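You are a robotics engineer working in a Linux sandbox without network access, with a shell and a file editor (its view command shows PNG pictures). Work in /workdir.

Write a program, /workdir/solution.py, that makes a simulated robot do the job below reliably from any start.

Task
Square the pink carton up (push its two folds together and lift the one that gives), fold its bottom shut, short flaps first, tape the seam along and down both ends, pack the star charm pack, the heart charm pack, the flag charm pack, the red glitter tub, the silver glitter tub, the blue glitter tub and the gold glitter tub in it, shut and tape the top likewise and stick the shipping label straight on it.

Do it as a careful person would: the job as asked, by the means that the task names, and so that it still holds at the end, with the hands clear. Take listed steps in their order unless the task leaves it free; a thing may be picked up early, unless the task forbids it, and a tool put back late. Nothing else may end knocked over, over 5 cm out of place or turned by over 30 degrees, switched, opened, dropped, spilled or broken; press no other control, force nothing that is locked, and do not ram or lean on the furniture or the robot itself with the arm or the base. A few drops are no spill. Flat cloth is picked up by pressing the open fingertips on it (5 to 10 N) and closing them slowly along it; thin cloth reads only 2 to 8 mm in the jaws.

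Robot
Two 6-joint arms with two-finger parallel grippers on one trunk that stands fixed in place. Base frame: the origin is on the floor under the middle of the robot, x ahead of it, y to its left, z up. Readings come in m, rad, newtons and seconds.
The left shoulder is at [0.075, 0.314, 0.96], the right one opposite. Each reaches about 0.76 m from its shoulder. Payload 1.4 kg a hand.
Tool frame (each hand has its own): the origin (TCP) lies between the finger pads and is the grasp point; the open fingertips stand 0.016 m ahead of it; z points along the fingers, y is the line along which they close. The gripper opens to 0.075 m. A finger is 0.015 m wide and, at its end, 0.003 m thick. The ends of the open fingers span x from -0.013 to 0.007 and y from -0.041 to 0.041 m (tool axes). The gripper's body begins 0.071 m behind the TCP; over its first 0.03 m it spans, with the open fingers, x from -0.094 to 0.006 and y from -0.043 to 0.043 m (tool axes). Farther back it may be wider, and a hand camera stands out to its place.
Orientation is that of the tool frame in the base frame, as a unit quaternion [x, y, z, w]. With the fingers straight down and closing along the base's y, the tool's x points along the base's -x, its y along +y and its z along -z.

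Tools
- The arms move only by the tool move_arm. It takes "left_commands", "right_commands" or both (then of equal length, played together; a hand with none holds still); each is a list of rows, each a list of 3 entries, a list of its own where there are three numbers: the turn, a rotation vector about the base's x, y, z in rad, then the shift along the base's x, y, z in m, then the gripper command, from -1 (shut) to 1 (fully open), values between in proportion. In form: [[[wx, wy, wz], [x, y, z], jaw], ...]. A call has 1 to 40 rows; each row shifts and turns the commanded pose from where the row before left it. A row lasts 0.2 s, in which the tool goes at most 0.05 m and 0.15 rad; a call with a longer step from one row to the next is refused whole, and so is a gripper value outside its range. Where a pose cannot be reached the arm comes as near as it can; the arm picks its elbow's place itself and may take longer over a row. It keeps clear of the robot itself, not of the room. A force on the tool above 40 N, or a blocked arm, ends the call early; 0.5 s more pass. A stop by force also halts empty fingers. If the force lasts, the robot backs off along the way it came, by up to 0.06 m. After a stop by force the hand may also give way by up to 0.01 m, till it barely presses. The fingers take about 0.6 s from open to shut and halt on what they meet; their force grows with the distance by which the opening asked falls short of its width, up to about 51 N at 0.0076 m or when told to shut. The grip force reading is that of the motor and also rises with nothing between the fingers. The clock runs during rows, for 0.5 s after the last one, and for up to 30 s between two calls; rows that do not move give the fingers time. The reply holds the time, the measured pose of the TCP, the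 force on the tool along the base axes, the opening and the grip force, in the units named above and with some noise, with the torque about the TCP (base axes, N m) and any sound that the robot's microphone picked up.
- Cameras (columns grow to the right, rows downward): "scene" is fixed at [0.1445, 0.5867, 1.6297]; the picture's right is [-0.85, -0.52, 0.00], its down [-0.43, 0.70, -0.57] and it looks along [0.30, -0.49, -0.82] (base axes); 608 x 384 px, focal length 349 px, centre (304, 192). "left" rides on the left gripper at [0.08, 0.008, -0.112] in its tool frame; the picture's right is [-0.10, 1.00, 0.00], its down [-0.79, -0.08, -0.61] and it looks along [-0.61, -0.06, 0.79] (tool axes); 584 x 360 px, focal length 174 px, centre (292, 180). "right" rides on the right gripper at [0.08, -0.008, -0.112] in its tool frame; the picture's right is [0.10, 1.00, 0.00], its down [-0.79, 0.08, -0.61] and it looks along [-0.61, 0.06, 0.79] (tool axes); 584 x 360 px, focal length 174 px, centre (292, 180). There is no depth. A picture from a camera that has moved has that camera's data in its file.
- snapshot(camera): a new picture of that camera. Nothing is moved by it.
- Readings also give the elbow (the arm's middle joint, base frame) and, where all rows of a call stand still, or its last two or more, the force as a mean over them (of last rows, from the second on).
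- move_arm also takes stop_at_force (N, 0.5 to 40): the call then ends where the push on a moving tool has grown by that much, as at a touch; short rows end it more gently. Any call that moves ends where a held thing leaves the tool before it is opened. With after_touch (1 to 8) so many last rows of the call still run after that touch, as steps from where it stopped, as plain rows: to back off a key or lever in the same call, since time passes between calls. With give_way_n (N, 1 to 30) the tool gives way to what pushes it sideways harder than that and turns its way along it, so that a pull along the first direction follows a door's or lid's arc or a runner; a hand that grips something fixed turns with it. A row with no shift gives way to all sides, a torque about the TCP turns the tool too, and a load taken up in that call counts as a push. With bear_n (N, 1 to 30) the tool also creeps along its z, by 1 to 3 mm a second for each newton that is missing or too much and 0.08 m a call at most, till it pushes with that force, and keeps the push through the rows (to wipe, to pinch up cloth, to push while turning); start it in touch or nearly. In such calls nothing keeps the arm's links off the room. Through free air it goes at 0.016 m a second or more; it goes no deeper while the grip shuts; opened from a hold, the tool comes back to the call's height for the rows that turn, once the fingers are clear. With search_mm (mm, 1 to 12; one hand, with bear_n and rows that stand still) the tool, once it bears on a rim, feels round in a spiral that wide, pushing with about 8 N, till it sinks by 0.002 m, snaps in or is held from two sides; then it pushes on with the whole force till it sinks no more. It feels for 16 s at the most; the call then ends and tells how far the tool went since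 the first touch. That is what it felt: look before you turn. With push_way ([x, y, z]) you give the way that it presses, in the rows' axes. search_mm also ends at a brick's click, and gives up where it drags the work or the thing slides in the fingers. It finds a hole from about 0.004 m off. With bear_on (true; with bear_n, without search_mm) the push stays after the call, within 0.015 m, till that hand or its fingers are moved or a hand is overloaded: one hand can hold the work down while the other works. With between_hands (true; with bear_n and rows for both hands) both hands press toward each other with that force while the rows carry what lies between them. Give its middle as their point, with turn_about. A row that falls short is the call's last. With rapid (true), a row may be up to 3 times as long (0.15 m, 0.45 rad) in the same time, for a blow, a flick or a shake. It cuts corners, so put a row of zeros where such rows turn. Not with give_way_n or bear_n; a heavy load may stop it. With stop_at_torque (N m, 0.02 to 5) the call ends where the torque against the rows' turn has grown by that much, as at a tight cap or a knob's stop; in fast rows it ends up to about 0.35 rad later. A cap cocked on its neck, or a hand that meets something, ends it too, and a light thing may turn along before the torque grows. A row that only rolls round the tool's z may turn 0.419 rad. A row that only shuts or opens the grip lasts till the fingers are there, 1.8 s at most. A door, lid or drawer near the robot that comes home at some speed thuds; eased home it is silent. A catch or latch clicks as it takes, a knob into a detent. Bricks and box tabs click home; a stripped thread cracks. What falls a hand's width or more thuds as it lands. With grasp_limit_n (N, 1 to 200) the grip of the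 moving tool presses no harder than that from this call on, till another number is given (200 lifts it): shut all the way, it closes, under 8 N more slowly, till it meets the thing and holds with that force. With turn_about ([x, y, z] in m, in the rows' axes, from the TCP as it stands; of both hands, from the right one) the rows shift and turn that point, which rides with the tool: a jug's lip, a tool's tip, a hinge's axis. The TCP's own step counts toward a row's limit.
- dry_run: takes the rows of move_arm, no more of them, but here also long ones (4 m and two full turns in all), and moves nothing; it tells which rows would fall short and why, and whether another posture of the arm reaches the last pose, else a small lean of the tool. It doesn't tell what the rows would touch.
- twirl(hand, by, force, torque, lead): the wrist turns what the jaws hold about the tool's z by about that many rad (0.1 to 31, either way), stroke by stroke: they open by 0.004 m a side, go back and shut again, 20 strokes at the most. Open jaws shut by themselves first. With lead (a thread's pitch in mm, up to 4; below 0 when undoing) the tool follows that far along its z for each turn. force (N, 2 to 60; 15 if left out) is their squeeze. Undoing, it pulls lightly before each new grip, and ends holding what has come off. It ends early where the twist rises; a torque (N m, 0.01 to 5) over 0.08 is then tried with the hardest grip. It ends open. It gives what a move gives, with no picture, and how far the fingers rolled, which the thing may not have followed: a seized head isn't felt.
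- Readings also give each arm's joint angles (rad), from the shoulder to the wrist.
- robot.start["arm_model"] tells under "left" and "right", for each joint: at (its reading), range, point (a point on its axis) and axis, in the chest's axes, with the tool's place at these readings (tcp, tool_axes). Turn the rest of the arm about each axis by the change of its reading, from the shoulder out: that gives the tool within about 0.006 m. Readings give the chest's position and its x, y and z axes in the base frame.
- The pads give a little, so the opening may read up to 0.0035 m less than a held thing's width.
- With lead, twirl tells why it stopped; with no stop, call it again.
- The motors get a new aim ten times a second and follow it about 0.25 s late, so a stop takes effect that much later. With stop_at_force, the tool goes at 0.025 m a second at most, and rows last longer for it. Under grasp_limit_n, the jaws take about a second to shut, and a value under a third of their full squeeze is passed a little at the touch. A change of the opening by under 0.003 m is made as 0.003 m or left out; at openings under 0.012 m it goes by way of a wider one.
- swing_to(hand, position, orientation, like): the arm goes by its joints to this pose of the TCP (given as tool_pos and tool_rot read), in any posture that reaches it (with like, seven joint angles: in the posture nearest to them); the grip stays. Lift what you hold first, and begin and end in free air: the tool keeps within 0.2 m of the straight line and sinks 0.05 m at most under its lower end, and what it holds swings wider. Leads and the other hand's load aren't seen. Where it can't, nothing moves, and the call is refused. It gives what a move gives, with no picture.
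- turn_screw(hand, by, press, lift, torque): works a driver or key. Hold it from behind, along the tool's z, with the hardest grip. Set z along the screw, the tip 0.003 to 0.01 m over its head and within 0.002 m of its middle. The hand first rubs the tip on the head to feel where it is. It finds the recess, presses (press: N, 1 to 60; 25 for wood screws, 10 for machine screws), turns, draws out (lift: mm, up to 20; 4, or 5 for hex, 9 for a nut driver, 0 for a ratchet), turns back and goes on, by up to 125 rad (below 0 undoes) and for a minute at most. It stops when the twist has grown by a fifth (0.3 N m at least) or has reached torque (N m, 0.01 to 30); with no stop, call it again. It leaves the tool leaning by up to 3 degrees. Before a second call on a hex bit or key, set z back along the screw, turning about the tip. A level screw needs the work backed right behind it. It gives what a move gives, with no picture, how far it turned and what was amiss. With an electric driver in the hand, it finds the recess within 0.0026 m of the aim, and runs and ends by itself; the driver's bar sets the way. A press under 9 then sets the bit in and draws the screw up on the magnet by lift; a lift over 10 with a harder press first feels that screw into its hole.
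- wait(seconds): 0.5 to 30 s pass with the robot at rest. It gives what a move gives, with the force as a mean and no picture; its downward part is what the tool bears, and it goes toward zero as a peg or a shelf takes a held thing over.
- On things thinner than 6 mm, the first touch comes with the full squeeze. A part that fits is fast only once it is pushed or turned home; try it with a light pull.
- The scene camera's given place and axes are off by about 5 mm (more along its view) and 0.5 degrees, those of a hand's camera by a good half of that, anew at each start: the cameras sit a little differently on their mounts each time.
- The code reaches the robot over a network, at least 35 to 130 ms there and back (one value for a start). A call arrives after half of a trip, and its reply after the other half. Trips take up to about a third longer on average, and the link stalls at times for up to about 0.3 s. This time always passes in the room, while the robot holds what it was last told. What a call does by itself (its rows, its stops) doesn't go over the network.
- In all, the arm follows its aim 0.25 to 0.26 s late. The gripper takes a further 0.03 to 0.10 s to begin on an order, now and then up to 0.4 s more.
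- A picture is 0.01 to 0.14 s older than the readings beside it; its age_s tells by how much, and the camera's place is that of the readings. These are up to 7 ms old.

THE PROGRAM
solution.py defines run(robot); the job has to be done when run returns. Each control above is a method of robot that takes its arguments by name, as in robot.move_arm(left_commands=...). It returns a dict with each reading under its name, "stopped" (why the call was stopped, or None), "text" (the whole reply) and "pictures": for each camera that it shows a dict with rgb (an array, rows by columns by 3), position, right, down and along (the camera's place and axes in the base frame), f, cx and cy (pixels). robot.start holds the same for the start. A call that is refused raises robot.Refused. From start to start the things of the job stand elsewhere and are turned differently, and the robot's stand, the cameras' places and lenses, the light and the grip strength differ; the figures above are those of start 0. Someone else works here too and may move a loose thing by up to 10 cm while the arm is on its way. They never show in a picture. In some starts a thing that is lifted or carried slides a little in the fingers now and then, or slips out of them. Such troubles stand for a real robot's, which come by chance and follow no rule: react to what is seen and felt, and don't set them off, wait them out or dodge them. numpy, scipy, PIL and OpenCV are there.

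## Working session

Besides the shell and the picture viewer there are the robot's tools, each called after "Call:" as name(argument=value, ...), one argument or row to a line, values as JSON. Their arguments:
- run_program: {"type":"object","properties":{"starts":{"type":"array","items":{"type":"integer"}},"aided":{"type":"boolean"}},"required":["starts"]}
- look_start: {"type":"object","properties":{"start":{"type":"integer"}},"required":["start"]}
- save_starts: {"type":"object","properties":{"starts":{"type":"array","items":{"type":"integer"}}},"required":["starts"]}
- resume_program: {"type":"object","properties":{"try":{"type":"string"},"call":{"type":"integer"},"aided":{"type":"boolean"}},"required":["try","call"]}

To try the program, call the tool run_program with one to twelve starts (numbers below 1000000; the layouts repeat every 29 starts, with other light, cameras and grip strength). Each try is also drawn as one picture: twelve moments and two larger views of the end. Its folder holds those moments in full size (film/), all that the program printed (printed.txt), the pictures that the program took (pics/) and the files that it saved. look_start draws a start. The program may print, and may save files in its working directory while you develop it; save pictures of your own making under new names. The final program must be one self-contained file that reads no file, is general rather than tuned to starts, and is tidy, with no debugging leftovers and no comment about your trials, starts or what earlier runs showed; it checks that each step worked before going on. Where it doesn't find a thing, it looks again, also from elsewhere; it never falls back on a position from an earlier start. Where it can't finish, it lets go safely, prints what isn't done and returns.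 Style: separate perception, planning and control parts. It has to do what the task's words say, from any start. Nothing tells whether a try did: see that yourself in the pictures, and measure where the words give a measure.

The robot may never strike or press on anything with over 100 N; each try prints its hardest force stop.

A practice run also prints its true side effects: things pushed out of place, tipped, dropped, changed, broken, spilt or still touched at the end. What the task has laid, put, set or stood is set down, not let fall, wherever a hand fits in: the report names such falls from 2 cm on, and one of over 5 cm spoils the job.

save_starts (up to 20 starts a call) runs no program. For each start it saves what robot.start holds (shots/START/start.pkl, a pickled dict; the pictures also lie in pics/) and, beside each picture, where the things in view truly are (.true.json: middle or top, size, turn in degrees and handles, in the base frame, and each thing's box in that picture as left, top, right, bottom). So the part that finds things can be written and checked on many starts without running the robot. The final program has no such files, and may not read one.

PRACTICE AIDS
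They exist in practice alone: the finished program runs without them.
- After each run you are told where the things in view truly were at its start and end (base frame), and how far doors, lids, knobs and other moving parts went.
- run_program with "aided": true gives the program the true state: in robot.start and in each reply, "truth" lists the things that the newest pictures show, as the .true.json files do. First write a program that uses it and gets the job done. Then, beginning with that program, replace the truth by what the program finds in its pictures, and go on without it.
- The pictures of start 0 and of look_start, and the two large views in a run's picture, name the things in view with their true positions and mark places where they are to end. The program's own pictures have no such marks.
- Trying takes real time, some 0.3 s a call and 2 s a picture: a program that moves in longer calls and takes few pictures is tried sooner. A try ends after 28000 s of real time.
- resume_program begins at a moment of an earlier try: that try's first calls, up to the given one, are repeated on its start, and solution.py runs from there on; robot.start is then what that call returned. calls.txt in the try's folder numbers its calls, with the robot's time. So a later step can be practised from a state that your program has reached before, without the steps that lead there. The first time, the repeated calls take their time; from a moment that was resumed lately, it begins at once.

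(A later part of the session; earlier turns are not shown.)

```bash
cd /workdir && cat prog/f_poses.py
```

```text
from e_routes import *

# ---------------------------------------------------------------------------------------------------------------------
# Planning: where the hands look from, and where things are put
# ---------------------------------------------------------------------------------------------------------------------

REST = {hand: frame((0.3, 0.42 * SIDE[hand], 0.98), pointing(0, 20)) for hand in HANDS}
# Joint values that show the flat carton under widely different turns of each wrist joint.
CALIBRATION = {"left": [(0.72, -0.03, 2.58, -0.67, 1.26, -1.58), (0.38, -0.25, 2.28, 0.17, 0.86, -0.66),
                        (0.14, 0.72, 1.28, 1.02, 0.6, 0.34), (1.02, 0.94, 1.03, 0.26, 1.57, 1.59),
                        (0.5, 0.13, 2.58, -0.6, 1.26, 1.69), (1.03, 0.69, 0.9, 1.17, 2.18, 0.06),
                        (1.14, 1.27, 0.67, 0.06, 2.15, -0.92)],
               "right": [(-0.32, 0.02, 2.58, -0.75, 1.69, -1.56), (-0.66, 0.07, 2.07, 0.48, 1.0, -0.82),
                         (-0.91, 0.63, 1.66, 0.93, 0.44, -0.46), (-0.12, 0.66, 1.41, 1.22, 1.03, 0.39),
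                         (1.06, 0.61, 1.61, 0.93, 2.56, -0.74), (0.86, 0.36, 1.88, 0.77, 2.56, 1.1),
                         (0.6, 0.0, 2.57, -0.64, 1.84, 1.56)]}
OVER_GOODS = [frame((x, 0.12, z), pointing(0, pitch)) for x, z, pitch in ((0.32, 0.92, 0), (0.46, 0.92, 12), (0.56, 0.93, 26))]
OVER_GUN = [frame((x, -0.56, 0.95), pointing(-20, pitch)) for x, pitch in ((0.36, 8), (0.5, 24))]
UNSURVEYED = FURNITURE + [Solid(frame(), (0.2, -1, 0), (1, 1, 0.83)), Solid(frame(), (0.6, -0.6, 0), (1, 0.1, 1.05))]
HOVER = 0.07 * Z
BRUSHING = -0.6
ACROSS, PACKING, SLANT = -85.0, -78.0, -40.0


@dataclass
class Scene:
    """What is known of the table. `goods` holds what stands on it; `gun` is None while it is in the hand.

    `becoming` holds the other shapes that the carton may have while it is being worked on.
    """

    carton: Carton
    goods: dict
    gun: np.ndarray
    label: Thing
    front: float
    clutter: list
    side: float = 0.28
    packed: tuple = ()
    becoming: tuple = ()

    def solids(self, *without):
        """All obstacles but the named ones."""
        named = {"table": [TABLE_TOP], "carton": [self.carton.solid()], "gun": [] if self.gun is None else Gun.solids(self.gun)}
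        named.update((kind, [thing.solid()]) for kind, thing in self.goods.items())
        return STAND + self.clutter + [solid for name in named if name not in without for solid in named[name]]

    def bench(self):
        """The place, within reach of both hands, at which the carton is worked on."""
        return vec(np.clip(self.front + 0.17, 0.445, 0.5), -0.165)

    def handover(self):
        """The place beside the carton at which the left hand sets goods down for the right one."""
        return vec(max(0.38, self.front + 0.06), 0.085)

    def working_room(self):
        """What the carton sweeps as it is turned round and over."""
        return [Solid(upright(self.bench(), 0), (-x, -y, 0), (x, y, 0.2)) for x, y in ((0.15, 0.13), (0.09, 0.165))]

    def missing(self):
        return [kind for kind in GOODS if kind not in self.goods and kind not in self.packed]


def room(hand, *poses):
    return min(ARMS[hand].solve(T)[1] for T in poses)


def spheres_at(hand, T, opening, load=()):
    return balls(hand, ARMS[hand].solve(T)[0], opening, load)


def swept(hand, poses, opening):
    """Boxes round those parts of a hand that come down among the things on the table."""
    low = [ball for T in poses for ball in spheres_at(hand, T, opening) if ball[2] - ball[3] < TABLE + 0.075]
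    return [Solid(frame(ball[:3]), -ball[3] - vec(0, 0, 0.012), (ball[3], ball[3], 0.1)) for ball in low]


def merit(hand, poses, solids, opening, enough=0.012):
    """How comfortable poses are: 1 when they are well within reach and clear of the solids, under 0 when they are not.

    Down to BRUSHING, only the generous wrapping of the hand is in the way, not the hand itself.
    """
    reach = room(hand, *poses) / 0.25 - 0.2
    if reach < 0:
        return reach - 10
    free = min(clearance(spheres_at(hand, T, opening), solids) for T in poses) / enough + 0.4
    return min(reach, 1) * min(free, 1) if free > 0 else free


def eye(target, distance, R):
    """The pose in which a hand's camera sees a point from a distance, clear of its own fingers."""
    return frame(np.asarray(target) - R @ (vec(0.08, 0, -0.112) + distance * vec(-sin(12), 0, cos(12))), R)


def vantage(hand, carton, solids):
    """A pose from which a hand sees the whole carton from its own side."""
    target = np.vstack(carton.parts()).mean(0)
    options = [eye(target, distance, pointing(-SIDE[hand] * yaw, pitch))
               for distance in (0.38, 0.42, 0.34) for pitch in (35, 45, 25) for yaw in (60, 50, 70, 40)]
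    return max(options, key=lambda T: merit(hand, [T], solids, 0.075, 0.06))


def over_carton(hand, carton, solids):
    """A pose from which a hand sees the floor of the open carton."""
    options = [eye(vec(*carton.place, TABLE), distance, pointing(-SIDE[hand] * yaw, pitch))
               for distance in (0.38, 0.35) for pitch in (5, 12, 20) for yaw in (12, 40, 70)]
    return max(options, key=lambda T: merit(hand, [T], solids, 0.075))


def retreat(hand, T, top):
    """Poses that take a hand back from where it works, and up to a height if it reaches that."""
    back = shifted(backed(T, 0.025), 0.015 * Z)
    rise = np.clip(top - back[2, 3], 0.03, 0.2)
    options = [shifted(backed(back, farther), share * rise * Z) for share in (1, 0.6, 0.3) for farther in (0, 0.04)]
    return [pose for pose in (back, next((pose for pose in options if room(hand, pose) > 0.05), back)) if room(hand, pose) > 0] or [T]


def opening_for(thing):
    return min(2 * thing.kind.half + 0.024, 0.075)


def hover(T):
    """Above a grasp, and for a slanting one somewhat nearer."""
    return shifted(T, HOVER - 0.02 * T[:3, 2] * [1, 1, 0])


def comfort(hand, thing, T, solids):
    return merit(hand, [T, hover(T)], solids, opening_for(thing))


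def best_grasp(hand, thing, solids):
    """The most comfortable way to take a thing from above by two opposite sides, and its merit.

    Far things are taken with the hand slanting, nearer than by their middle, and if need be a little askew.
    """
    yaws = sorted(wrap(thing.yaw + np.arange(0, 360, thing.kind.symmetry or 15)), key=lambda yaw: abs(yaw + 25 * SIDE[hand]))
    best = -np.inf, None
    for pitch, askew, worth in ((12, 0, 1), (0, 0, 1), (24, 0, 1), (-15, 0, 1), (36, 0, 0.95), (44, 0, 0.9), (50, 0, 0.8),
                                (50, 12, 0.5), (50, -12, 0.5)):
        short = (thing.kind.half - 0.016) * (pitch > 45)
        for yaw in yaws:
            if best[0] < worth:
                T = upright(thing.place, yaw + askew) @ frame((-short, 0, 0.0225), pointing(0, pitch))
                value = comfort(hand, thing, T, solids)
                best = max(best, (min(value, value * worth), T), key=lambda option: option[0])
    return best[::-1]


def best_release(hand, thing, grasp, places, solids, fits):
    """Where among the places a thing held in a grasp is best set down: the thing as it then stands, and the pose."""
    held, best = inv(upright(thing.place, thing.yaw)) @ grasp, (0.0, None, None)
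    for rank, place in enumerate(places):
        worth = 1 - 0.5 * rank / len(places)
        for turn in (0, 15, -15, 30, -30, 45, -45, 60, -60):
            there, T = Thing(thing.kind, place, thing.yaw + turn), upright(place, thing.yaw + turn) @ held
            if best[0] < worth and (value := worth * comfort(hand, there, T, solids)) > best[0]:
                best = max(best, (value * fits(there), there, T), key=lambda option: option[0])
    return best[1:]


def stowing_grasp(thing, solids):
    """The best grasp in which the right hand leans over a thing nearly as it has to inside the carton, and its merit."""
    best = -np.inf, None
    for slack, worth in ((0, 1), (6, 0.8), (-6, 0.8), (11, 0.5), (-11, 0.5)):
        for yaw in thing.yaw + np.arange(0, 360, thing.kind.symmetry or 15):
            if best[0] < worth:
                T = upright(thing.place, yaw) @ frame(Stowage.grip(thing.kind) * Z, pointing(0, slack - Stowage.SLOTS[thing.kind][3]))
                value = comfort("right", thing, T, solids)
                best = max(best, (min(value, value * worth), T), key=lambda option: option[0])
    return best[::-1]


def access(thing, scene):
    """The merit with which a thing can be taken once the carton stands open for packing."""
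    solids = STAND + scene.clutter + [Carton(scene.bench(), PACKING, floored=True).folded(near=-27, far=-27).solid()]
    value = best_grasp("left", thing, solids)[1]
    return value if value > 0.3 else max(value, stowing_grasp(thing, solids)[1])


def footprint(thing):
    return np.array([[*thing.place, TABLE + 0.02, thing.kind.half * (1.3 if thing.kind.symmetry else 1)]])


def free_places(thing, scene, wanted, keep_out):
    """Places on the table with room round them, from the nearest to the one wanted on."""
    places = grid((scene.front + 0.06, -0.1), (scene.front + 0.37, scene.side - 0.045), TABLE + 0.02, 0.015).reshape(-1, 3)
    size = footprint(thing)[0, 3]
    free = np.min([solid.distance(places) for solid in scene.solids("table", thing.kind)], 0) - size
    allowed = np.min([solid.distance(places) for solid in keep_out], 0) > size + 0.008
    cost = np.linalg.norm(places[:, :2] - wanted, axis=1) + 10 * (0.03 - free).clip(0)
    return [places[k, :2] for k in np.argsort(cost) if allowed[k] and free[k] > 0.01][:80]


def gun_grip(way):
    """The tool in the gun's frame: for carrying with a given pitch, or for taping with the camera over the roll."""
    return frame(Gun.GRIP, pointing(180, -28) if way == "taping" else pointing(0, way))


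def gun_merit(G, way, scene):
    T = G @ gun_grip(way)
    return merit("right", [T, hover(T)], scene.solids("table", "gun"), 0.06)


def gun_berth(scene, way, taping, keep_out):
    """A place to which the gun can be carried in a grip, out of the way, and if asked for, be taken up for taping."""
    solids, best = scene.solids("table", "gun") + keep_out, (0.1, None)
    dispenser = Solid(upright((scene.front + 0.27, scene.gun[1, 3] - 0.15), 0), (0, -1, 0), (1, 0, 0.1))
    for x, y, yaw in itertools.product(np.arange(0.03, 0.2, 0.02), np.arange(-0.8, -0.42, 0.02), range(-10, 60, 5)):
        G = upright((scene.front + x, y), yaw, Gun.HEIGHT) @ frame(-Gun.GRIP * [1, 1, 0])
        if room("right", G @ gun_grip("taping" if taping else way)) > 0.2:
            value = min(clearance(Gun.spheres(G), solids + [dispenser]) / 0.03, 1 - 0.3 * gap(G, scene.gun)[0])
            if value > best[0]:
                value *= min(gun_merit(G, grip, scene) for grip in (way, "taping")[:1 + taping])
                best = (value, G) if value > best[0] else best
    return best[1]


# ---------------------------------------------------------------------------------------------------------------------
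# Planning: the hands on the carton
# ---------------------------------------------------------------------------------------------------------------------


def fingertip(p, R, at=(0.0, 0.0)):
    """The pose that brings a point of the fingertips' end to p."""
    return frame(p, R) @ frame(-TIP - vec(*at, 0))


def touching(p, normal, R):
    """The pose in which the shut fingertips touch a surface at p."""
    return fingertip(p - min((TIP_CORNERS - TIP) @ R.T @ normal) * normal, R)


class Folds:
    """Poses at the two folds of the lying carton, by y and z across it; the right fingers cradle theirs as it rises."""

    LEFT, RIGHT, CRADLE, ARM = LONG / 2 + 0.002, -LONG / 2 - SHORT - 0.002, 0.05, SHORT + 0.002

    def __init__(self, carton):
        self.frame = upright(carton.place, carton.yaw + 90)
        self.across, self.hinge = self.frame[:3, 1], vec(-LONG / 2, 0.003)
        self.x, self.pitch, self.ease = np.interp(carton.place[0], [0.35, 0.5], [0.03, -0.02]), 20.0, 0.0
        while self.pitch < 40 and room("left", shifted(self.left(), HOVER)) < 0.25:
            self.pitch += 2
        while self.ease < 1.2 and room("right", shifted(self.right(), HOVER), self.lifting(60)[0]) < 0.12:
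            self.ease += 0.1

    def left(self):
        """The left fingertip on the table beside its fold."""
        return self.frame @ fingertip((self.x, self.LEFT + 0.01, 0), pointing(15, self.pitch, -38), (0.007, -0.003))

    def right(self, y=RIGHT - 0.012, z=0.005, angle=0.0):
        """The corner of the right hand's lower finger at a point: to begin with, as high as the notch in the fold."""
        risen = ramp(angle, 25, 75)
        R = pointing((12 - 8 * self.ease) * (1 - risen), 25 + 2 * self.ease - 10 * risen * (1 - self.ease), self.roll(angle))
        return self.frame @ fingertip((self.x, y, z), R, (-0.008, -self.CRADLE / 2))

    def roll(self, angle):
        return np.interp(angle, [20, 60, 90, 145], vec(35, 45, 45, 20) - self.ease * vec(9, 7, 0, 0))

    def room(self):
        """What the two hands take up beside the folds."""
        return swept("left", [self.left(), shifted(self.left(), 0.02 * self.across)], 0) + \
            swept("right", [self.right(), shifted(self.right(), -0.02 * self.across)], self.CRADLE)

    def feel(self, T):
        """Takes the place of the hinge from the pose in which the right finger touches its fold."""
        fold = apply(inv(self.frame) @ T, TIP + [-0.008, -self.CRADLE / 2, 0])[1:]
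        self.hinge = fold + self.ARM * vec(cos(2), -sin(2))

    def lifting(self, angle, out=0.0):
        """The right hand's pose and push when its wall stands at an angle to the table."""
        fold = self.hinge + self.ARM * vec(-cos(angle), sin(angle))
        risen, roll = ramp(angle, 25, 75), self.roll(angle)
        depth = risen * self.CRADLE / 2 / np.tan(np.radians(max(angle, 90) / 2)) - out
        p = fold + depth * vec(sin(roll), -cos(roll)) - ramp(angle, 60, 90) * self.CRADLE / 2 * vec(cos(roll), sin(roll))
        way = unit(vec(0, *(self.hinge + [LONG, 0] - fold)) if angle <= 100 else vec(0, 0.3, -1))
        return self.right(*p, angle), self.frame[:3, :3] @ way * np.interp(angle, [12, 30, 60, 100, 110], [20, 10, 4, 4, 6])


FLAP_GRIP = frame((-0.055, 0, 0), axes(X, y=-Z))


def upper_flap_grip(carton):
    """Poses in which the right hand takes the near flap of the lying carton's upper wall and bends it up."""
    edge = apply(carton.flap("left"), (0, 0, FLAP))
    R = rot(Z, carton.yaw + 90) @ rot(Y, 50) @ FLAP_GRIP[:3, :3]
    around = frame(edge + 0.018 * R[:, 2] - 0.02 * R[:, 1], R)
    return backed(around, 0.06), around, frame(edge + 0.02 * R[:, 2] + rot(Z, carton.yaw + 90) @ vec(0.012, 0, 0.05), R)


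def standing_grip(carton, flare, inward, rise):
    """The hand on that same flap, now the standing carton's right one."""
    hinge = carton.frame() @ frame((0, inward - SHORT / 2 - BOARD / 2, 0.003 + rise))
    return hinge @ frame(R=rot(Z, -90) @ rot(Y, 90 + flare)) @ FLAP_GRIP


def partway(carton, goal, s):
    return replace(carton, place=carton.place + s * (goal.place - carton.place), yaw=carton.yaw + s * (goal.yaw - carton.yaw))


def apart(carton, other):
    return np.linalg.norm(carton.place - other.place) > 0.01 or abs(carton.yaw - other.yaw) > 3


def squaring_place(scene):
    """The flat carton, slid as little as gives the hands room at its folds and at its near flap."""
    usual = replace(scene.carton, place=vec(max(0.43, scene.front + 0.15), -0.2), yaw=-90.0)
    for share, margin in ((0, 0.0), (0.5, 0.015), (0.75, 0.015)):
        carton = partway(scene.carton, usual, share)
        left = spheres_at("left", Folds(carton).left(), 0)
        right = np.vstack([spheres_at("right", T, 0.075) for T in upper_flap_grip(replace(carton, lean=6.0))])
        if min(clearance(left, STAND + scene.clutter), clearance(right, STAND) - 0.02) > margin:
            return carton
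    return usual


def sliding(carton, hand, height=0.0):
    """A hand's shut fingertips on the flat carton, toward its own side."""
    def pose(pitch, height):
        point = apply(upright(carton.place, carton.yaw + 90), (-0.015, 0.145 * SIDE[hand] - SHORT / 2, 2 * BOARD + height))
        return touching(point, Z, pointing(-40 * SIDE[hand], pitch))

    return pose(least_pitch(hand, lambda pitch: pose(pitch, 0.06), 20 if hand == "left" else 5), height)


def hinge_axes(carton, side):
    """A wall's outward normal, and the direction along it that leads away from the robot."""
    F = carton.flap(side, 0)
    return F[:3, 1], F[:3, 0] * np.sign(F[0, 0])


def on_flap(carton, side, angle, R, reach, along, out=0.0):
    """The shut fingertips on a flap's outer face, so far from its hinge and so far along it."""
    F = carton.flap(side, angle)
    return touching(apply(F, (0, BOARD / 2 + out, reach)) + along * hinge_axes(carton, side)[1], F[:3, 1], R)


def ramping(carton, side, angle, out=0.0):
    """The sloping flank of the right hand's shut fingers on the edge of a short flap: it bears down on it steeply."""
    normal, along = hinge_axes(carton, side)
    R = axes(-Z + 0.36 * (along + normal), x=normal - 0.25 * along * (side == "near"))
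    F, flank = carton.flap(side, angle), R @ vec(-sin(43), 0, -cos(43))
    up = flank / np.linalg.norm(flank - (flank @ along) * along) if flank @ F[:3, 1] < 0 else F[:3, 2]
    lift = BOARD / 2 + out + max(0, -0.015 * R[:, 0] @ F[:3, 1])
    return fingertip(apply(F, (0, lift, FLAP - 0.001)) - 0.011 * up, R, (-0.008, 0))


def overbending(carton, hand, angle, out=0.0):
    """A hand's shut fingertips on the short flap at its own side; the hand leans further where it has far to reach."""
    side, lean, forward, offset = ("near", 0.65, 0.53, 0.025) if hand == "left" else ("far", 0.47, 0.32, 0.01)
    normal, along = hinge_axes(carton, side)
    skew = 0.3 if hand == "left" else 0.55 * ramp(angle, 85, 10) * carton.floored
    for ease in np.arange(0, 0.5, 0.02):
        R = axes(-Z - (lean + ease * ramp(angle, 130, 70)) * normal + (forward + ease) * along, x=normal - skew * along)
        T = on_flap(carton, side, angle, R, 0.065, offset, out)
        if room(hand, T) > 0.25:
            break
    return T


def between_flaps(carton, height, across=-0.025, lean=22):
    """The right hand's fingertips in the gap between the short flaps, opening toward them."""
    return carton.frame() @ fingertip((0, across, height), axes(vec(0, sin(lean), -cos(lean)), x=-Y))


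def flap_grip(carton, angle, off=0.0):
    """The left hand gripping the long flap at its side by the near end."""
    F, along = carton.flap("left", angle), carton.frame()[:3, 0]
    z = sin(66) * along - cos(66) * F[:3, 2]
    return frame(apply(F, (0.05 + off) * Z) - (0.088 + 0.3 * off) * along, axes(z, x=-along))


def flap_push(carton, side, angle, rest):
    """The force that holds a long flap at an angle against the spring of its crease."""
    return -carton.flap(side, angle)[:3, 1] * np.clip(0.17 * (angle - rest), 0, 0.06 * max(angle, 0) + 1.2)


def least_pitch(hand, pose, lowest, enough=0.22):
    """The least pitch, from the lowest on, at which a hand has room in pose(pitch)."""
    return next((pitch for pitch in np.arange(lowest, lowest + 24, 1.5) if room(hand, pose(pitch)) > enough), lowest + 24)


def pressing(carton, side, angle, out=0.0):
    """A hand's shut fingertips on the long flap at its own side."""
    def pose(pitch):
        R = pointing(carton.yaw - 25, pitch) if side == "left" else pointing(carton.yaw + 15, pitch, np.interp(angle, [0, 90], [42, 35]))
        return on_flap(carton, side, angle, R, np.interp(angle, [40, 90], [0.063, 0.055]), -0.02, out)

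    return pose(least_pitch(side, pose, np.interp(angle, [35, 90], [52, 40]) if side == "left" else 20))


def astride(carton, angle, height=0.0):
    """The left hand's pose and opening when its fingertips bear on both long flaps near their near ends."""
    span = SHORT + BOARD * (1 + cos(angle))
    opening = min(0.075, span - 2 * 0.057 * sin(angle))
    reach = min(FLAP, (span - opening) / 2 / sin(angle))

    def pose(pitch):
        return carton.frame() @ fingertip((-0.075, 0, reach * cos(angle) + BOARD / 2 + height), pointing(-8, pitch), (0.007, 0))

    return pose(least_pitch("left", pose, 37)), opening


def steadying(carton, height=0.0):
    """The left hand's shut fingertips on the shut end, beside the tape's way."""
    def pose(pitch):
        return carton.frame() @ touching(vec(-0.025, 0.055, BOARD / 2 + height), Z, pointing(-43, pitch, 0, -47))

    return pose(least_pitch("left", pose, 47))


class Seam:
    """The roller's way up the far wall, along the seam and down the near wall.

    A station is (along, height, the gun's tilt, the slope of the surface, the share of the force), in the carton's frame.
    The roller is drawn over the near edge without force, since the soft wrist would snap off it.
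    """

    END, TOP, TAIL = LONG / 2 + BOARD + 0.01, BOARD / 2 + 0.01, -0.054
    READY, START = (END + 0.045, 0.0, 74, 90, 0), (END, TAIL, 76, 90, 1)
    RISE = [(END, -0.028, 74, 90, 1), (END, -0.006, 72, 90, 1), (END - 0.003, TOP - 0.005, 71, 45, 1),
            (END - 0.02, TOP, 70, 0, 1), (0.07, TOP, 70, 0, 1), (0.04, TOP, 68, 0, 1)]
    RUN = [(0.0, TOP, 58, 0, 1), (-0.04, TOP, 47, 0, 1), (-0.075, TOP, 39, 0, 1), (-0.106, TOP, 36, 0, 1)]
    FALL = [(0.004 - END, TOP, 36, 0, 0.25), (-0.004 - END, TOP - 0.005, 36, -45, 0), (-0.003 - END, -0.005, 36, -90, 0),
            (-END, -0.005, 36, -90, 1), (-END, -0.03, 38, -90, 1), (-END, TAIL, 40, -90, 1)]
    CUT = [(-LONG / 2 - BOARD - 0.01, -0.054, tilt, -90, 1) for tilt in (50, 58, 65, 72)]

    def __init__(self, carton):
        self.frame = carton.frame()

    def normal(self, station):
        return self.frame[:3, :3] @ vec(sin(station[3]), 0, cos(station[3]))

    def gun(self, station, out=0.0):
        G = self.frame @ frame((station[0], 0, station[1]), rot(Y, station[2]) @ rot(X, 90)) @ frame(-Gun.ROLLER)
        return shifted(G, out * self.normal(station))

    def miss(self, station, G):
        """How far the roller of a gun is from a station."""
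        return apply(G, Gun.ROLLER) - apply(self.gun(station), Gun.ROLLER)

    def feel(self, station, G):
        """Shifts the way to where the roller has met the surface, unless that is too far off to be the carton."""
        miss = self.miss(station, G) @ self.normal(station)
        if abs(miss) < 0.025:
            self.frame = shifted(self.frame, miss * self.normal(station))


class Pinch:
    """Both hands' shut fingertips on opposite walls of the carton that stands bottom up: on its sides or on its ends.

    On the ends the tips lie on with their whole edge, whose friction is enough to tilt the lifted carton.
    """

    CARRIED = 46.0

    def __init__(self, ends):
        self.ends = ends
        self.normals = {hand: SIDE[hand] * (-X if ends else Y) for hand in HANDS}
        middle, half = (vec(0, -0.004, -0.038), LONG / 2) if ends else (vec(-0.055, 0, -0.02), SHORT / 2)
        self.middle, self.half = middle, half + BOARD

    def facing(self, hand, yaw, tilt):
        if self.ends:
            lean = 42 if hand == "left" else np.interp(yaw, [-85, -55], [38, 27])
            return pointing(yaw + 90, np.interp(tilt, [0, self.CARRIED, 90], [58, 58 - self.CARRIED, 28]), -SIDE[hand] * lean)
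        if hand == "left":
            return pointing(yaw, 55, np.interp(yaw, [-58, -20], [-17, -38]), -45)
        return pointing(yaw, np.interp(yaw, [-58, -20], [-10, 25]), 32, 20)

    def poses(self, carton, out=0.0, tilt=0.0, lift=0.0):
        """The hands' poses and outward normals, with the carton tilted away from the robot on its farther lower edge."""
        edge = frame((0, SHORT / 2 + BOARD, -carton.depth()))
        F = shifted(carton.frame() @ edge @ frame(R=rot(X, -tilt)) @ inv(edge), lift * Z)
        return {hand: (touching(apply(F, self.middle + (self.half + out) * normal), F[:3, :3] @ normal,
                                self.facing(hand, carton.yaw, tilt)), F[:3, :3] @ normal) for hand, normal in self.normals.items()}


def flaring(carton, hand, angle, off=0.0):
    """A hand's shut fingertips on the inner face of the short flap at its own side, and the push that bends it out."""
    side = "near" if hand == "left" else "far"

    def pose(pitch, F):
        point = apply(F, (0, -BOARD / 2 - off, 0.06)) - 0.01 * hinge_axes(carton, side)[1]
        return touching(point, -F[:3, 1], pointing(carton.yaw + 90 - 25 * (hand == "left"), pitch))

    pitch = least_pitch(hand, lambda pitch: shifted(pose(pitch, carton.flap(side, 15)), 0.045 * Z), 27 if hand == "left" else 15)
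    F = carton.flap(side, angle)
    return pose(pitch, F), F[:3, 1] * (0 if off else 1 - 0.06 * angle)


class Stowage:
    """How the goods lie in the carton, in one layer, and how the right hand gets them there between the walls.

    A slot is (x, y, yaw, the hand's lean along the carton, its lean across it), in the carton's frame.
    """

    SLOTS = dict(zip(GOODS, [(-0.067, 0.034, -10, 22, 14), (0.068, 0.031, 12, 18, 14), (0.001, 0.033, 12, 5, 14),
                             (-0.083, -0.023, 0, 22, 0), (0.083, -0.023, 0, 22, 0), (-0.034, -0.022, 0, 15, 0),
                             (0.034, -0.021, 0, 8, 2)]))
    FLOOR = 2 * BOARD

    @staticmethod
    def grip(kind):
        return 0.025 if kind.symmetry else 0.029

    @classmethod
    def way(cls, carton, kind):
        """Poses from above the flaps down to where the thing is let go."""
        x, y, yaw, lean, roll = cls.SLOTS[kind]
        stations = ((0.8 * x, 0, 0.19), 14), ((0.85 * x, 0.3 * y, 0.09), max(roll, 5)), ((x, 0.9 * y, 0.045), roll), ((x, y, 0.006), roll)
        floor = upright(carton.place, carton.yaw, TABLE + cls.FLOOR + cls.grip(kind))
        return [floor @ frame(p, rot(Z, yaw) @ rot(X, across) @ pointing(180 * (x > 0), -lean)) for p, across in stations]


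class Sticker:
    """The label in the left fingers, which pinch its free end, askew if the carton or the reach asks for that.

    Poses are given in the frame of the label as it lies on the feeder, or as it is to lie beside the carton's seam.
    """

    def __init__(self, scene):
        self.feeder = upright(scene.label.place, wrap(scene.label.yaw, 180), TABLE + LABEL.height)
        solids = [solid for solid in scene.solids() if solid.distance(self.feeder[:3, 3]) > 0.01]
        self.merit = -np.inf
        for askew, dip in itertools.product((-15, -30, -45, -60), (16, 22, 28)):
            T = self.feeder @ self.pinch(dip, askew=askew)
            value = merit("left", [T, backed(T, 0.04)], solids, 0.03)
            if value > self.merit + 0.05:
                self.merit, self.askew, self.dip = value, askew, dip

    @staticmethod
    def place(carton):
        return carton.frame() @ frame((-0.005, 0.037, BOARD / 2))

    def pinch(self, dip, forward=0.0, up=0.0, askew=None):
        R = rot(Y, dip) @ pointing(self.askew if askew is None else askew, 90, 0, 90)
        return fingertip((forward - 0.034, 0, up), R)

    def peeling(self):
        return [self.feeder @ self.pinch(*at) for at in ((self.dip + 6, 0.001, 0.018), (32, 0.006, 0.045), (32, 0.006, 0.085))]

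    def laying(self, carton):
        """From above the carton down to where the far part of the label lies on it."""
        return [self.place(carton) @ self.pinch(*at) for at in ((28, 0.009, 0.085), (28, 0.009, 0.045), (24, 0.004, 0.022), (22, 0.001, 0.009))]

    @classmethod
    def pinning(cls, carton, height=0.0):
        """The right hand's shut fingertips on the label's far half."""
        def pose(pitch, height):
            return cls.place(carton) @ touching(vec(0.018, 0, height), Z, pointing(70, pitch))

        return pose(least_pitch("right", lambda pitch: pose(pitch, 0.09), 22), height)

    @classmethod
    def stroking(cls, carton, along, height=0.0):
        """The left hand's fingertips side by side on the label."""
        def pose(pitch, along, height):
            return cls.place(carton) @ fingertip((along, 0, height), pointing(0, pitch), (0.007, 0))

        return pose(least_pitch("left", lambda pitch: pose(pitch, 0.04, 0.03), 37), along, height)

    @staticmethod
    def anchoring(carton, height=0.0):
        """The right hand's shut fingertips on the other flap, where they keep the carton from being dragged along."""
        return carton.frame() @ touching(vec(0.0, -0.045, BOARD / 2 + height), Z, pointing(15, 15, 32))
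```

```bash
cd /workdir && cat prog/g_rig.py
```

```text
from f_poses import *
from scipy.spatial.transform import Rotation

# ---------------------------------------------------------------------------------------------------------------------
# Control: the two soft arms, moved by true poses and by the forces they are to exert
# ---------------------------------------------------------------------------------------------------------------------

NO_PUSH = np.zeros(3)
OPEN, SHUT = 1.0, -1.0


class Trouble(Exception):
    """A step did not work."""


def expect(condition, complaint):
    if not condition:
        raise Trouble(complaint)


def read_pose(reply, hand):
    return frame(reply[hand + "_tool_pos"], Rotation.from_quat(reply[hand + "_tool_rot"]).as_matrix())


def jaw_for(opening):
    return float(np.clip(opening / 0.0375 - 1, -1, 1))


class Hand:
    """What one hand is told to do: its true pose (aim), its jaw and its push; `sent` is the pose the robot holds."""

    def __init__(self, bias, read, opening):
        self.arm, self.bias, self.trim = bias.arm, bias, np.zeros(6)
        self.aim, self.sent, self.jaw, self.push = bias.true(read), read, jaw_for(opening), NO_PUSH
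        self.lapsed, self.adrift = None, True
        self.carry()

    def carry(self, load=(), weight=0.0, balance=TIP, point=TIP):
        """Declares the spheres round a load, its weight, its centre of mass and the point that pushes."""
        self.load, self.weight, self.balance, self.point = load, weight, balance, point

    def effort(self, T, push):
        """The joint torques that bear the load and exert the push."""
        if not self.weight and not push.any():
            return np.zeros(6)
        q = self.arm.solve(T)[0]
        return self.arm.torques(q, self.point, push) + self.arm.torques(q, self.balance, self.weight * Z)

    def command(self, T, push):
        """The pose to send so that the soft, offset joints come to T under that effort."""
        return self.bias.read(T, self.trim + self.effort(T, push) * (1 / Arm.STIFFNESS + Arm.FLEX))

    def steps(self, rows):
        """The rows of move_arm that lead through the given absolute rows."""
        steps, self.lapsed = [], None
        for sent, self.jaw, self.aim, self.push in rows:
            distance, angle = gap(self.sent, sent)
            sent = blend(self.sent, sent, 1 / max(1, distance / 0.0499, angle / 0.1499))
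            steps.append([rotvec(sent[:3, :3] @ self.sent[:3, :3].T).tolist(),
                          (sent[:3, 3] - self.sent[:3, 3]).tolist(), float(self.jaw)])
            self.sent = sent
        return steps

    def states(self, legs):
        """The (pose, jaw, push) after each leg; a leg is a pose, a jaw value, a push or a tuple of these."""
        states = [(self.aim, self.jaw, self.push)]
        for leg in legs if isinstance(legs, list) else [legs]:
            parts = {np.ndim(part): part for part in (leg if isinstance(leg, tuple) else [leg])}
            pose, jaw, push = states[-1]
            states.append((parts.get(2, pose), parts.get(0, jaw), parts.get(1, NO_PUSH if 2 in parts else push)))
        return states


class Rig:
    """Moves the arms and takes pictures."""

    def __init__(self, robot, biases):
        self.robot, self.now, self.heard = robot, robot.start, ""
        self.hands = {name: Hand(biases[name], read_pose(self.now, name), self.opening(name)) for name in HANDS}

    def pose(self, name):
        hand = self.hands[name]
        return hand.bias.true(read_pose(self.now, name), -Arm.FLEX * hand.effort(hand.aim, hand.push))

    def aim(self, name):
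        return self.hands[name].aim

    def lag(self, name):
        return self.pose(name)[:3, 3] - self.aim(name)[:3, 3]

    def opening(self, name):
        return self.now[name + "_width"]

    def spheres(self, name, loaded=True):
        return spheres_at(name, self.aim(name), self.opening(name), self.hands[name].load if loaded else ())

    def set_biases(self, biases):
        for name, hand in self.hands.items():
            hand.aim, hand.bias = biases[name].true(hand.bias.read(hand.aim)), biases[name]

    def rows(self, plans, speed, turn):
        """Rows (sent pose, jaw, aim, push) for plans with equally many legs, which the hands run in step."""
        rows = {name: [] for name in plans}
        sent = {name: self.hands[name].sent for name in plans}
        for index in range(1, len(next(iter(plans.values())))):
            count, extra = 1, {}
            for name, states in plans.items():
                hand, (A, _, a), (B, _, b) = self.hands[name], states[index - 1], states[index]
                extra[name] = inv(hand.command(A, a)) @ sent[name]
                fine = [sent[name]] + [hand.command(blend(A, B, s), a + s * (b - a)) for s in (1 / 3, 2 / 3, 1)]
                distance, angle = 3 * np.max(list(map(gap, fine, fine[1:])), 0)
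                count = max(count, distance / 0.046, angle / 0.138, *(vec(*gap(A, B)) / vec(speed, turn) / 0.2))
            count = int(np.ceil(count - 1e-6))
            for name, states in plans.items():
                (A, _, a), (B, jaw, b) = states[index - 1], states[index]
                for s in np.arange(1, count + 1) / count:
                    T, push = blend(A, B, s), a + s * (b - a)
                    sent[name] = self.hands[name].command(T, push) @ blend(extra[name], np.eye(4), s)
                    rows[name].append((sent[name], jaw, T, push))
        return rows

    def move(self, legs, speed=0.23, turn=0.69, hold=0):
        """Runs the legs given for each hand, then `hold` rows at rest; raises Trouble if the robot ends them early."""
        plans = {name: self.hands[name].states(legs[name]) for name in legs}
        if len({len(states) for states in plans.values()}) == 1:
            rows = self.rows(plans, speed, turn)
        else:
            rows = {name: self.rows({name: states}, speed, turn)[name] for name, states in plans.items()}
        count = max(map(len, rows.values())) + hold
        self.play({name: own + own[-1:] * (count - len(own)) for name, own in rows.items()}, count)

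    def play(self, rows, count):
        first = 0
        while first < count:
            for name, hand in self.hands.items():
                if name not in rows and hand.lapsed is not None:
                    rows[name] = [hand.lapsed] * count
            commands = {name + "_commands": self.hands[name].steps(rows[name][first:first + 40]) for name in rows}
            self.now = self.robot.move_arm(**commands)
            self.heard += " " + str(self.now.get("heard", ""))
            why = self.now["stopped"] or next((key for key in self.now if "out of reach" in key), "")
            if not why:
                first += 40
                continue
            harmless = "left the tool" in why and not any(len(hand.load) for hand in self.hands.values())
            for name, hand in self.hands.items():
                if name not in rows:
                    hand.lapsed = (hand.sent, hand.jaw, hand.aim, hand.push)
                elif not harmless:
                    hand.aim, hand.push, hand.trim = self.pose(name), NO_PUSH, np.zeros(6)
                hand.sent, hand.adrift = read_pose(self.now, name), True
            if not harmless:
                raise Trouble("the arm was stopped: " + why)
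            row = re.search(r"row (\d+)", why)
            first = min(first + (int(row[1]) - 1 if row else 39), count - 1)

    def correct(self, *names, gain=0.8):
        """Leans the next commands against what the joints lag behind, up to a bounded effort."""
        for name in names:
            hand = self.hands[name]
            lag = hand.arm.solve(hand.aim)[0] - hand.arm.solve(self.pose(name))[0]
            hand.trim = np.clip(hand.trim + gain * lag, -Arm.EFFORT / Arm.STIFFNESS, Arm.EFFORT / Arm.STIFFNESS)

    def relax(self, *names):
        for name in names or HANDS:
            self.hands[name].trim = np.zeros(6)

    def slacken(self):
        """Gives up every push and aim: the hands are to stay where they are."""
        for name, hand in self.hands.items():
            hand.aim, hand.push, hand.trim, hand.lapsed = self.pose(name), NO_PUSH, np.zeros(6), None

    def track(self, legs, **pace):
        """Moves and then corrects the lag, so that a path of such moves is held under load."""
        self.move(legs, **pace)
        self.correct(*legs)

    def anchor(self, name):
        """In free air, makes the pose that the robot holds known again after a stop."""
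        hand = self.hands[name]
        if hand.adrift:
            sent = hand.command(hand.aim, NO_PUSH)
            try:
                self.now = self.robot.swing_to(hand=name, position=sent[:3, 3].tolist(),
                                               orientation=Rotation.from_matrix(sent[:3, :3]).as_quat().tolist())
            except self.robot.Refused:
                return
            hand.sent, hand.lapsed, hand.adrift = sent, None, bool(self.now["stopped"])

    def travel(self, goals, solids, jaw=None):
        """Takes one or both hands to poses in free air, round the solids and each other."""
        self.relax(*goals)
        legs = {}
        for name, goal in goals.items():
            hand, other = self.hands[name], OTHER[name]
            expect(hand.arm.solve(goal)[1] > 0, f"the {name} hand can't reach where it has to go")
            opening = self.opening(name) if jaw is None else (jaw + 1) * 0.0375
            obstacle = self.spheres(other) if other not in goals else None
            legs[name], _ = route(name, hand.aim, goal, solids, opening, hand.load, obstacle)
            if jaw is not None:
                legs[name][0] = (legs[name][0], jaw)
        self.move(legs, hold=1)
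        for name in goals:
            self.anchor(name)

    def snapshot(self, camera):
        return self.robot.snapshot(camera=camera)["pictures"][camera]
```

```bash
cd /workdir && cat prog/i_carry.py prog/z_job.py
```

```text
from h_eyes import *

# ---------------------------------------------------------------------------------------------------------------------
# Control: taking things up and setting them down
# ---------------------------------------------------------------------------------------------------------------------


class Worker:
    """What all the skills share: the arms, the cameras and what is known of the table."""

    def __init__(self, rig, eyes):
        self.rig, self.eyes = rig, eyes

    @property
    def scene(self):
        return self.eyes.scene

    def go(self, goals, jaw=None):
        self.rig.travel(goals, self.scene.solids(), jaw)
        self.rig.correct(*goals)

    def descend(self, hand, T):
        self.rig.track({hand: blend(T, hover(T), 0.35)}, speed=0.15)
        self.rig.track({hand: shifted(T, 0.005 * Z)}, speed=0.06)
        self.rig.move({hand: T}, speed=0.04)

    def grip(self, hand, jaw, low, high, what):
        self.rig.move({hand: jaw}, hold=3)
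        expect(low < self.rig.opening(hand) < high, f"the {hand} hand missed {what}")

    def let_go(self, hand, jaw, away):
        self.rig.hands[hand].carry()
        self.rig.relax(hand)
        self.rig.move({hand: jaw}, hold=2)
        self.rig.move({hand: away}, speed=0.15)

    def back_off(self, keep):
        """Draws both hands back from their work; fingers that grip something open first, but for those that are to keep it."""
        rig = self.rig
        rig.slacken()
        for hand in HANDS:
            if hand not in keep and jaw_for(rig.opening(hand) - 0.001) > rig.hands[hand].jaw:
                rig.move({hand: jaw_for(rig.opening(hand) + 0.02)}, hold=2)
        top = TABLE + 0.1 if self.scene is None else self.scene.carton.solid().corners()[:, 2].max() + 0.04
        rig.move({hand: retreat(hand, rig.aim(hand), top) for hand in HANDS}, speed=0.08)


class Porter(Worker):
    """Carries the goods about. `burden` is the hand, the thing as it stood and the grasp, while one is held."""

    burden = None

    def take(self, hand, kind, choose):
        """Lifts a thing in the grasp that choose(thing) gives; returns the thing as it stood, and the grasp."""
        for _ in range(4):
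            thing = self.scene.goods[kind]
            T, value = choose(thing)
            expect(value > BRUSHING, f"the {kind.name} can't be reached")
            self.go({hand: hover(T)}, jaw_for(opening_for(thing)))
            seen = self.eyes.thing(hand, thing)
            if seen is None:
                self.eyes.goods([kind])
                continue
            self.scene.goods[kind] = seen
            if np.linalg.norm(seen.place - thing.place) < 0.015 and abs(seen.yaw - thing.yaw) < 12:
                break
        else:
            raise Trouble(f"the {kind.name} is not where it was seen")
        T = upright(seen.place, seen.yaw) @ inv(upright(thing.place, thing.yaw)) @ T
        self.descend(hand, T)
        width = 2 * kind.half
        self.grip(hand, jaw_for(width - 0.0055), width - 0.0045, width + 0.005, f"the {kind.name}")
        self.rig.hands[hand].carry([(0, 0, 0.002, 1.3 * kind.half)], 0.3)
        self.burden = hand, self.scene.goods.pop(kind), T
        self.rig.move({hand: blend(T, hover(T), 0.7)}, speed=0.15)
        return seen, T

    def holds(self):
        hand, thing, _ = self.burden
        return self.rig.opening(hand) > 2 * thing.kind.half - 0.0045

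    def unload(self):
        """Makes sure that the thing is still in the fingers as these are about to let it go."""
        hand, thing, _ = self.burden
        expect(self.holds(), f"the {thing.kind.name} has slipped out")
        self.rig.hands[hand].carry()
        self.burden = None

    def set_down(self, hand, thing, T):
        self.go({hand: blend(T, hover(T), 0.7)})
        self.descend(hand, T)
        self.unload()
        self.scene.goods[thing.kind] = thing
        self.let_go(hand, jaw_for(opening_for(thing)), hover(T))
        seen = self.eyes.thing(hand, thing)
        if seen is None:
            self.eyes.goods([thing.kind])
        else:
            self.scene.goods[thing.kind] = seen

    def take_stock(self):
        """The hands that still hold a thing. One that has slipped out over the open carton has dropped into it."""
        if self.burden and not self.holds():
            (hand, thing, _), carton = self.burden, self.scene.carton
            self.rig.hands[hand].carry()
            self.burden = None
            if carton.floored and (abs(apply(inv(carton.frame()), self.rig.pose(hand)[:3, 3])[:2]) < vec(LONG, SHORT) / 2).all():
                self.scene.packed += (thing.kind,)
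        return [self.burden[0]] if self.burden else []

    def reach_for(self, kind, keep_out, nested):
        """The hand that can take a thing, once any other goods that hinder it are out of the way; else None."""
        scene, thing = self.scene, self.scene.goods[kind]
        for without in ([kind], GOODS)[:2 - nested]:
            options = {hand: best_grasp(hand, thing, scene.solids("table", *without)) for hand in HANDS}
            hand = "left" if options["left"][1] > 0.35 else max(HANDS, key=lambda name: options[name][1])
            if options[hand][1] > (BRUSHING if without is GOODS else 0):
                break
        else:
            return None
        if without is GOODS:
            needed = swept(hand, [options[hand][0]], opening_for(thing))
            for other in list(scene.goods.values()):
                if other.kind != kind and clearance(footprint(other), needed) < 0:
                    self.shift(other.kind, other.place, keep_out + needed, nested=True)
        return hand if best_grasp(hand, thing, scene.solids("table", kind))[1] > BRUSHING else None

    def shift(self, kind, wanted, keep_out, fits=lambda thing: 1.0, nested=False):
        """Sets a thing down on the table as near as can be to the place wanted; tells whether any place fitted."""
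        scene, hand = self.scene, self.reach_for(kind, keep_out, nested)
        thing, solids = scene.goods[kind], scene.solids("table", kind)
        places = free_places(thing, scene, wanted, keep_out)
        if hand is None or best_release(hand, thing, best_grasp(hand, thing, solids)[0], places, solids, fits)[0] is None:
            return False
        self.go({OTHER[hand]: REST[OTHER[hand]]})
        thing, T = self.take(hand, kind, lambda thing: best_grasp(hand, thing, scene.solids("table", kind)))
        there, release = best_release(hand, thing, T, places, solids, fits)
        self.set_down(hand, *((thing, T) if there is None else (there, release)))
        return True

    def put_by(self, kind, keep_out):
        """Sets a thing down behind the handover, where it is easily got at later."""
        return self.shift(kind, self.scene.handover() + [0.13, 0.05], keep_out, partial(access, scene=self.scene))

    def clear(self, keep_out, *but):
        """Moves the goods out of the given solids, the leftmost first; tells whether all could be."""
        for _ in range(2 * len(GOODS)):
            inside = [thing for thing in self.scene.goods.values() if thing.kind not in but and clearance(footprint(thing), keep_out) < 0]
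            if not any(self.put_by(thing.kind, keep_out) for thing in sorted(inside, key=lambda thing: -thing.place[1])):
                break
        return not inside

    def hand_over(self, kind, keep_out, fits):
        """Clears the handover and sets a thing down there, in two goes if one grasp won't do."""
        spot = self.scene.handover()
        self.clear(keep_out + [Solid(upright(spot, 0), (-0.1, -0.08, 0), (0.065, 0.07, 0.1))], kind)
        if not self.shift(kind, spot, keep_out, fits) and self.shift(kind, spot, keep_out):
            self.shift(kind, spot, keep_out, fits)

    def make_room(self, keep_out):
        """Moves the goods out of the way, and also those that the standing carton would cut off."""
        scene = self.scene
        if scene.missing():
            self.eyes.goods(scene.missing())
        expect(self.clear(keep_out), "the goods stay in the way")
        for kind in GOODS:
            if access(scene.goods[kind], scene) < 0.1 and not self.put_by(kind, keep_out):
                self.hand_over(kind, keep_out, partial(access, scene=scene))


class Gunner(Worker):
    """Handles the tape gun with the right hand.

    `held` is the tool's pose in the gun's frame; `berth` is where the gun was last taken up, `home` where it first was.
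    """

    held = berth = home = None

    def way_to(self, *poses):
        return max((15, 28, 0, 42, 51), key=lambda pitch: min(gun_merit(G, pitch, self.scene) for G in poses))

    def take(self, way):
        scene, grip = self.scene, gun_grip(way)
        for _ in range(4):
            before = scene.gun
            self.go({"right": hover(before @ grip)}, jaw_for(0.06))
            self.eyes.gun(before)
            if gap(scene.gun, before)[0] < 0.015:
                break
        else:
            raise Trouble("the tape gun is not where it was seen")
        seen = scene.gun
        if gap(self.rig.aim("right"), hover(seen @ grip))[0] > 0.03:
            self.go({"right": hover(seen @ grip)}, jaw_for(0.06))
        self.descend("right", seen @ grip)
        self.grip("right", SHUT, Gun.WIDTH - 0.006, Gun.WIDTH + 0.005, "the tape gun")
        self.hold(shifted(grip, (inv(seen) @ self.rig.pose("right") - grip)[:3, 3] * [1, 0, 1]))
        scene.gun, self.berth = None, seen
        self.home = seen if self.home is None else self.home
        self.rig.move({"right": shifted(seen @ grip, 0.04 * Z)}, speed=0.1)

    def hold(self, held, share=1.0):
        self.held = held
        self.rig.hands["right"].carry(Gun.spheres(inv(held)), share * Gun.WEIGHT, *apply(inv(held), [Gun.BALANCE, Gun.ROLLER]))

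    def take_for_taping(self, keep_out):
        """Takes the gun up the other way round, after turning it on the table if it doesn't lie handily for that."""
        scene = self.scene
        if gun_merit(scene.gun, "taping", scene) < 0.3:
            berth = gun_berth(scene, self.way_to(scene.gun), True, keep_out)
            expect(berth is not None, "there is no room to turn the tape gun")
            self.carry_to(berth)
        self.take("taping")

    def holds(self):
        return self.rig.opening("right") > Gun.WIDTH - 0.006

    def take_stock(self):
        """The hands that still hold the gun."""
        if self.held is not None and not self.holds():
            self.rig.hands["right"].carry()
            self.held = None
        return [] if self.held is None else ["right"]

    def gauge(self):
        """Sees with the hand's own camera just how the gun sits in the fingers."""
        expect(self.holds(), "the tape gun has slipped out")
        view = self.eyes.view("right")
        T = view.pose @ inv(self.rig.hands["right"].bias.mount)
        G = gun_in_hand(view, T @ inv(self.held))
        expect(G is not None, "the tape gun has turned in the fingers")
        self.hold(inv(G) @ T)

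    def put(self, G):
        T = G @ self.held
        self.go({"right": shifted(T, 0.04 * Z)})
        self.rig.track({"right": shifted(T, 0.012 * Z)}, speed=0.08)
        self.hold(self.held, 0.4)
        self.rig.move({"right": T}, speed=0.03, hold=1)
        self.hold(self.held, 0.0)
        self.rig.relax("right")
        self.rig.move({"right": T})
        self.held, self.scene.gun = None, G
        self.let_go("right", jaw_for(0.06), hover(T))
        self.eyes.gun(G)

    def carry_to(self, G):
        self.take(self.way_to(self.scene.gun, G))
        self.put(G)

    def put_back(self):
        for _ in range(3):
            distance, angle = gap(self.scene.gun, self.home)
            if distance < 0.02 and angle < np.radians(12):
                return
            self.carry_to(self.home)
        raise Trouble("the tape gun is not back in its place")

    def make_room(self, keep_out):
        """Lays the gun out of the way; if it can be done, so that it is ready for taping."""
        scene = self.scene
        if clearance(Gun.spheres(scene.gun), keep_out) < 0:
            way = self.way_to(scene.gun)
            berth = gun_berth(scene, way, True, keep_out)
            berth = gun_berth(scene, way, False, keep_out) if berth is None else berth
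            expect(berth is not None, "there is no room for the tape gun")
            self.carry_to(berth)
from n_label import *

# ---------------------------------------------------------------------------------------------------------------------
# The job
# ---------------------------------------------------------------------------------------------------------------------


class Job:
    ATTEMPTS = 3

    def __init__(self, robot):
        optics = Optics(robot.start["pictures"], {hand: read_pose(robot.start, hand) for hand in HANDS})
        self.rig = Rig(robot, optics.biases)
        self.eyes = Eyes(self.rig, optics)
        self.porter, self.gunner, self.folder, self.turner, self.labeller = (
            skill(self.rig, self.eyes) for skill in (Porter, Gunner, Folder, Turner, Labeller))
        self.taper = Taper(self.rig, self.eyes, self.gunner, self.folder)
        self.packer = Packer(self.rig, self.eyes, self.porter)
        self.troubles = Trouble, robot.Refused

    def steps(self):
        return [("find the things", self.eyes.survey),
                ("lay the gun aside", self.gun_aside),
                ("make room", self.make_room),
                ("square the carton up", self.folder.square),
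                ("stand it bottom up", self.folder.stand),
                ("fold the bottom's short flaps", self.folder.fold_short_flaps),
                ("start the bottom's first long flap", self.folder.start_long_flap),
                ("fold the bottom's long flaps", self.folder.fold_long_flaps),
                ("tape the bottom", self.taper.tape),
                ("lay the carton on its side", self.turner.lay_down),
                ("stand it upright", self.folder.stand),
                ("open its top wide", self.packer.flare),
                *((f"pack {count} of the goods", partial(self.packer.pack, count)) for count in range(1, len(GOODS) + 1)),
                ("fold the top's short flaps", self.folder.fold_short_flaps),
                ("start the top's first long flap", self.folder.start_long_flap),
                ("fold the top's long flaps", self.folder.fold_long_flaps),
                ("tape the top", self.taper.tape),
                ("put the gun back", self.gunner.put_back),
                ("stick the label on", self.labeller.stick),
                ("smooth the label down", self.labeller.smooth)]

    def keep_out(self):
        scene = self.eyes.scene
        flat = squaring_place(scene)
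        return scene.working_room() + Folds(flat).room() + ([flat.solid()] if apart(flat, scene.carton) else [])

    def gun_aside(self):
        self.gunner.make_room(self.keep_out())

    def make_room(self):
        self.porter.make_room(self.keep_out())

    def let_go(self):
        """Draws the hands back from their work and puts down what they hold; returns the hands that are free."""
        porter, gunner = self.porter, self.gunner
        porter.back_off(porter.take_stock() + gunner.take_stock() + self.labeller.take_stock())
        if porter.burden:
            porter.set_down(*porter.burden)
        if gunner.held is not None:
            gunner.put(gunner.berth)
        return [hand for hand in HANDS if hand not in self.labeller.take_stock()]

    def recover(self):
        """After a step has gone wrong, frees the hands and sees how things stand."""
        hands = self.let_go()
        if self.eyes.scene is not None:
            self.eyes.carton_anew(hands)
            if self.eyes.scene.gun is None:
                self.eyes.gun()

    def persist(self, step):
        for attempt in range(1, self.ATTEMPTS + 1):
            try:
                if attempt > 1:
                    self.recover()
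                return step()
            except self.troubles as trouble:
                if attempt == self.ATTEMPTS:
                    raise
                print(f"Trying again: {trouble}.")

    def withdraw(self, unfinished):
        for _ in range(self.ATTEMPTS):
            try:
                if unfinished:
                    self.let_go()
                return self.rig.travel(REST, UNSURVEYED if self.eyes.scene is None else self.eyes.scene.solids())
            except self.troubles as trouble:
                print(f"While withdrawing: {trouble}.")

    def run(self):
        steps = self.steps()
        while steps:
            try:
                self.persist(steps[0][1])
            except self.troubles as trouble:
                print(f"Giving up: {trouble}. Not done: {'; '.join(words for words, _ in steps)}.")
                break
            steps.pop(0)
        self.withdraw(unfinished=bool(steps))


def run(robot):
    Job(robot).run()
```

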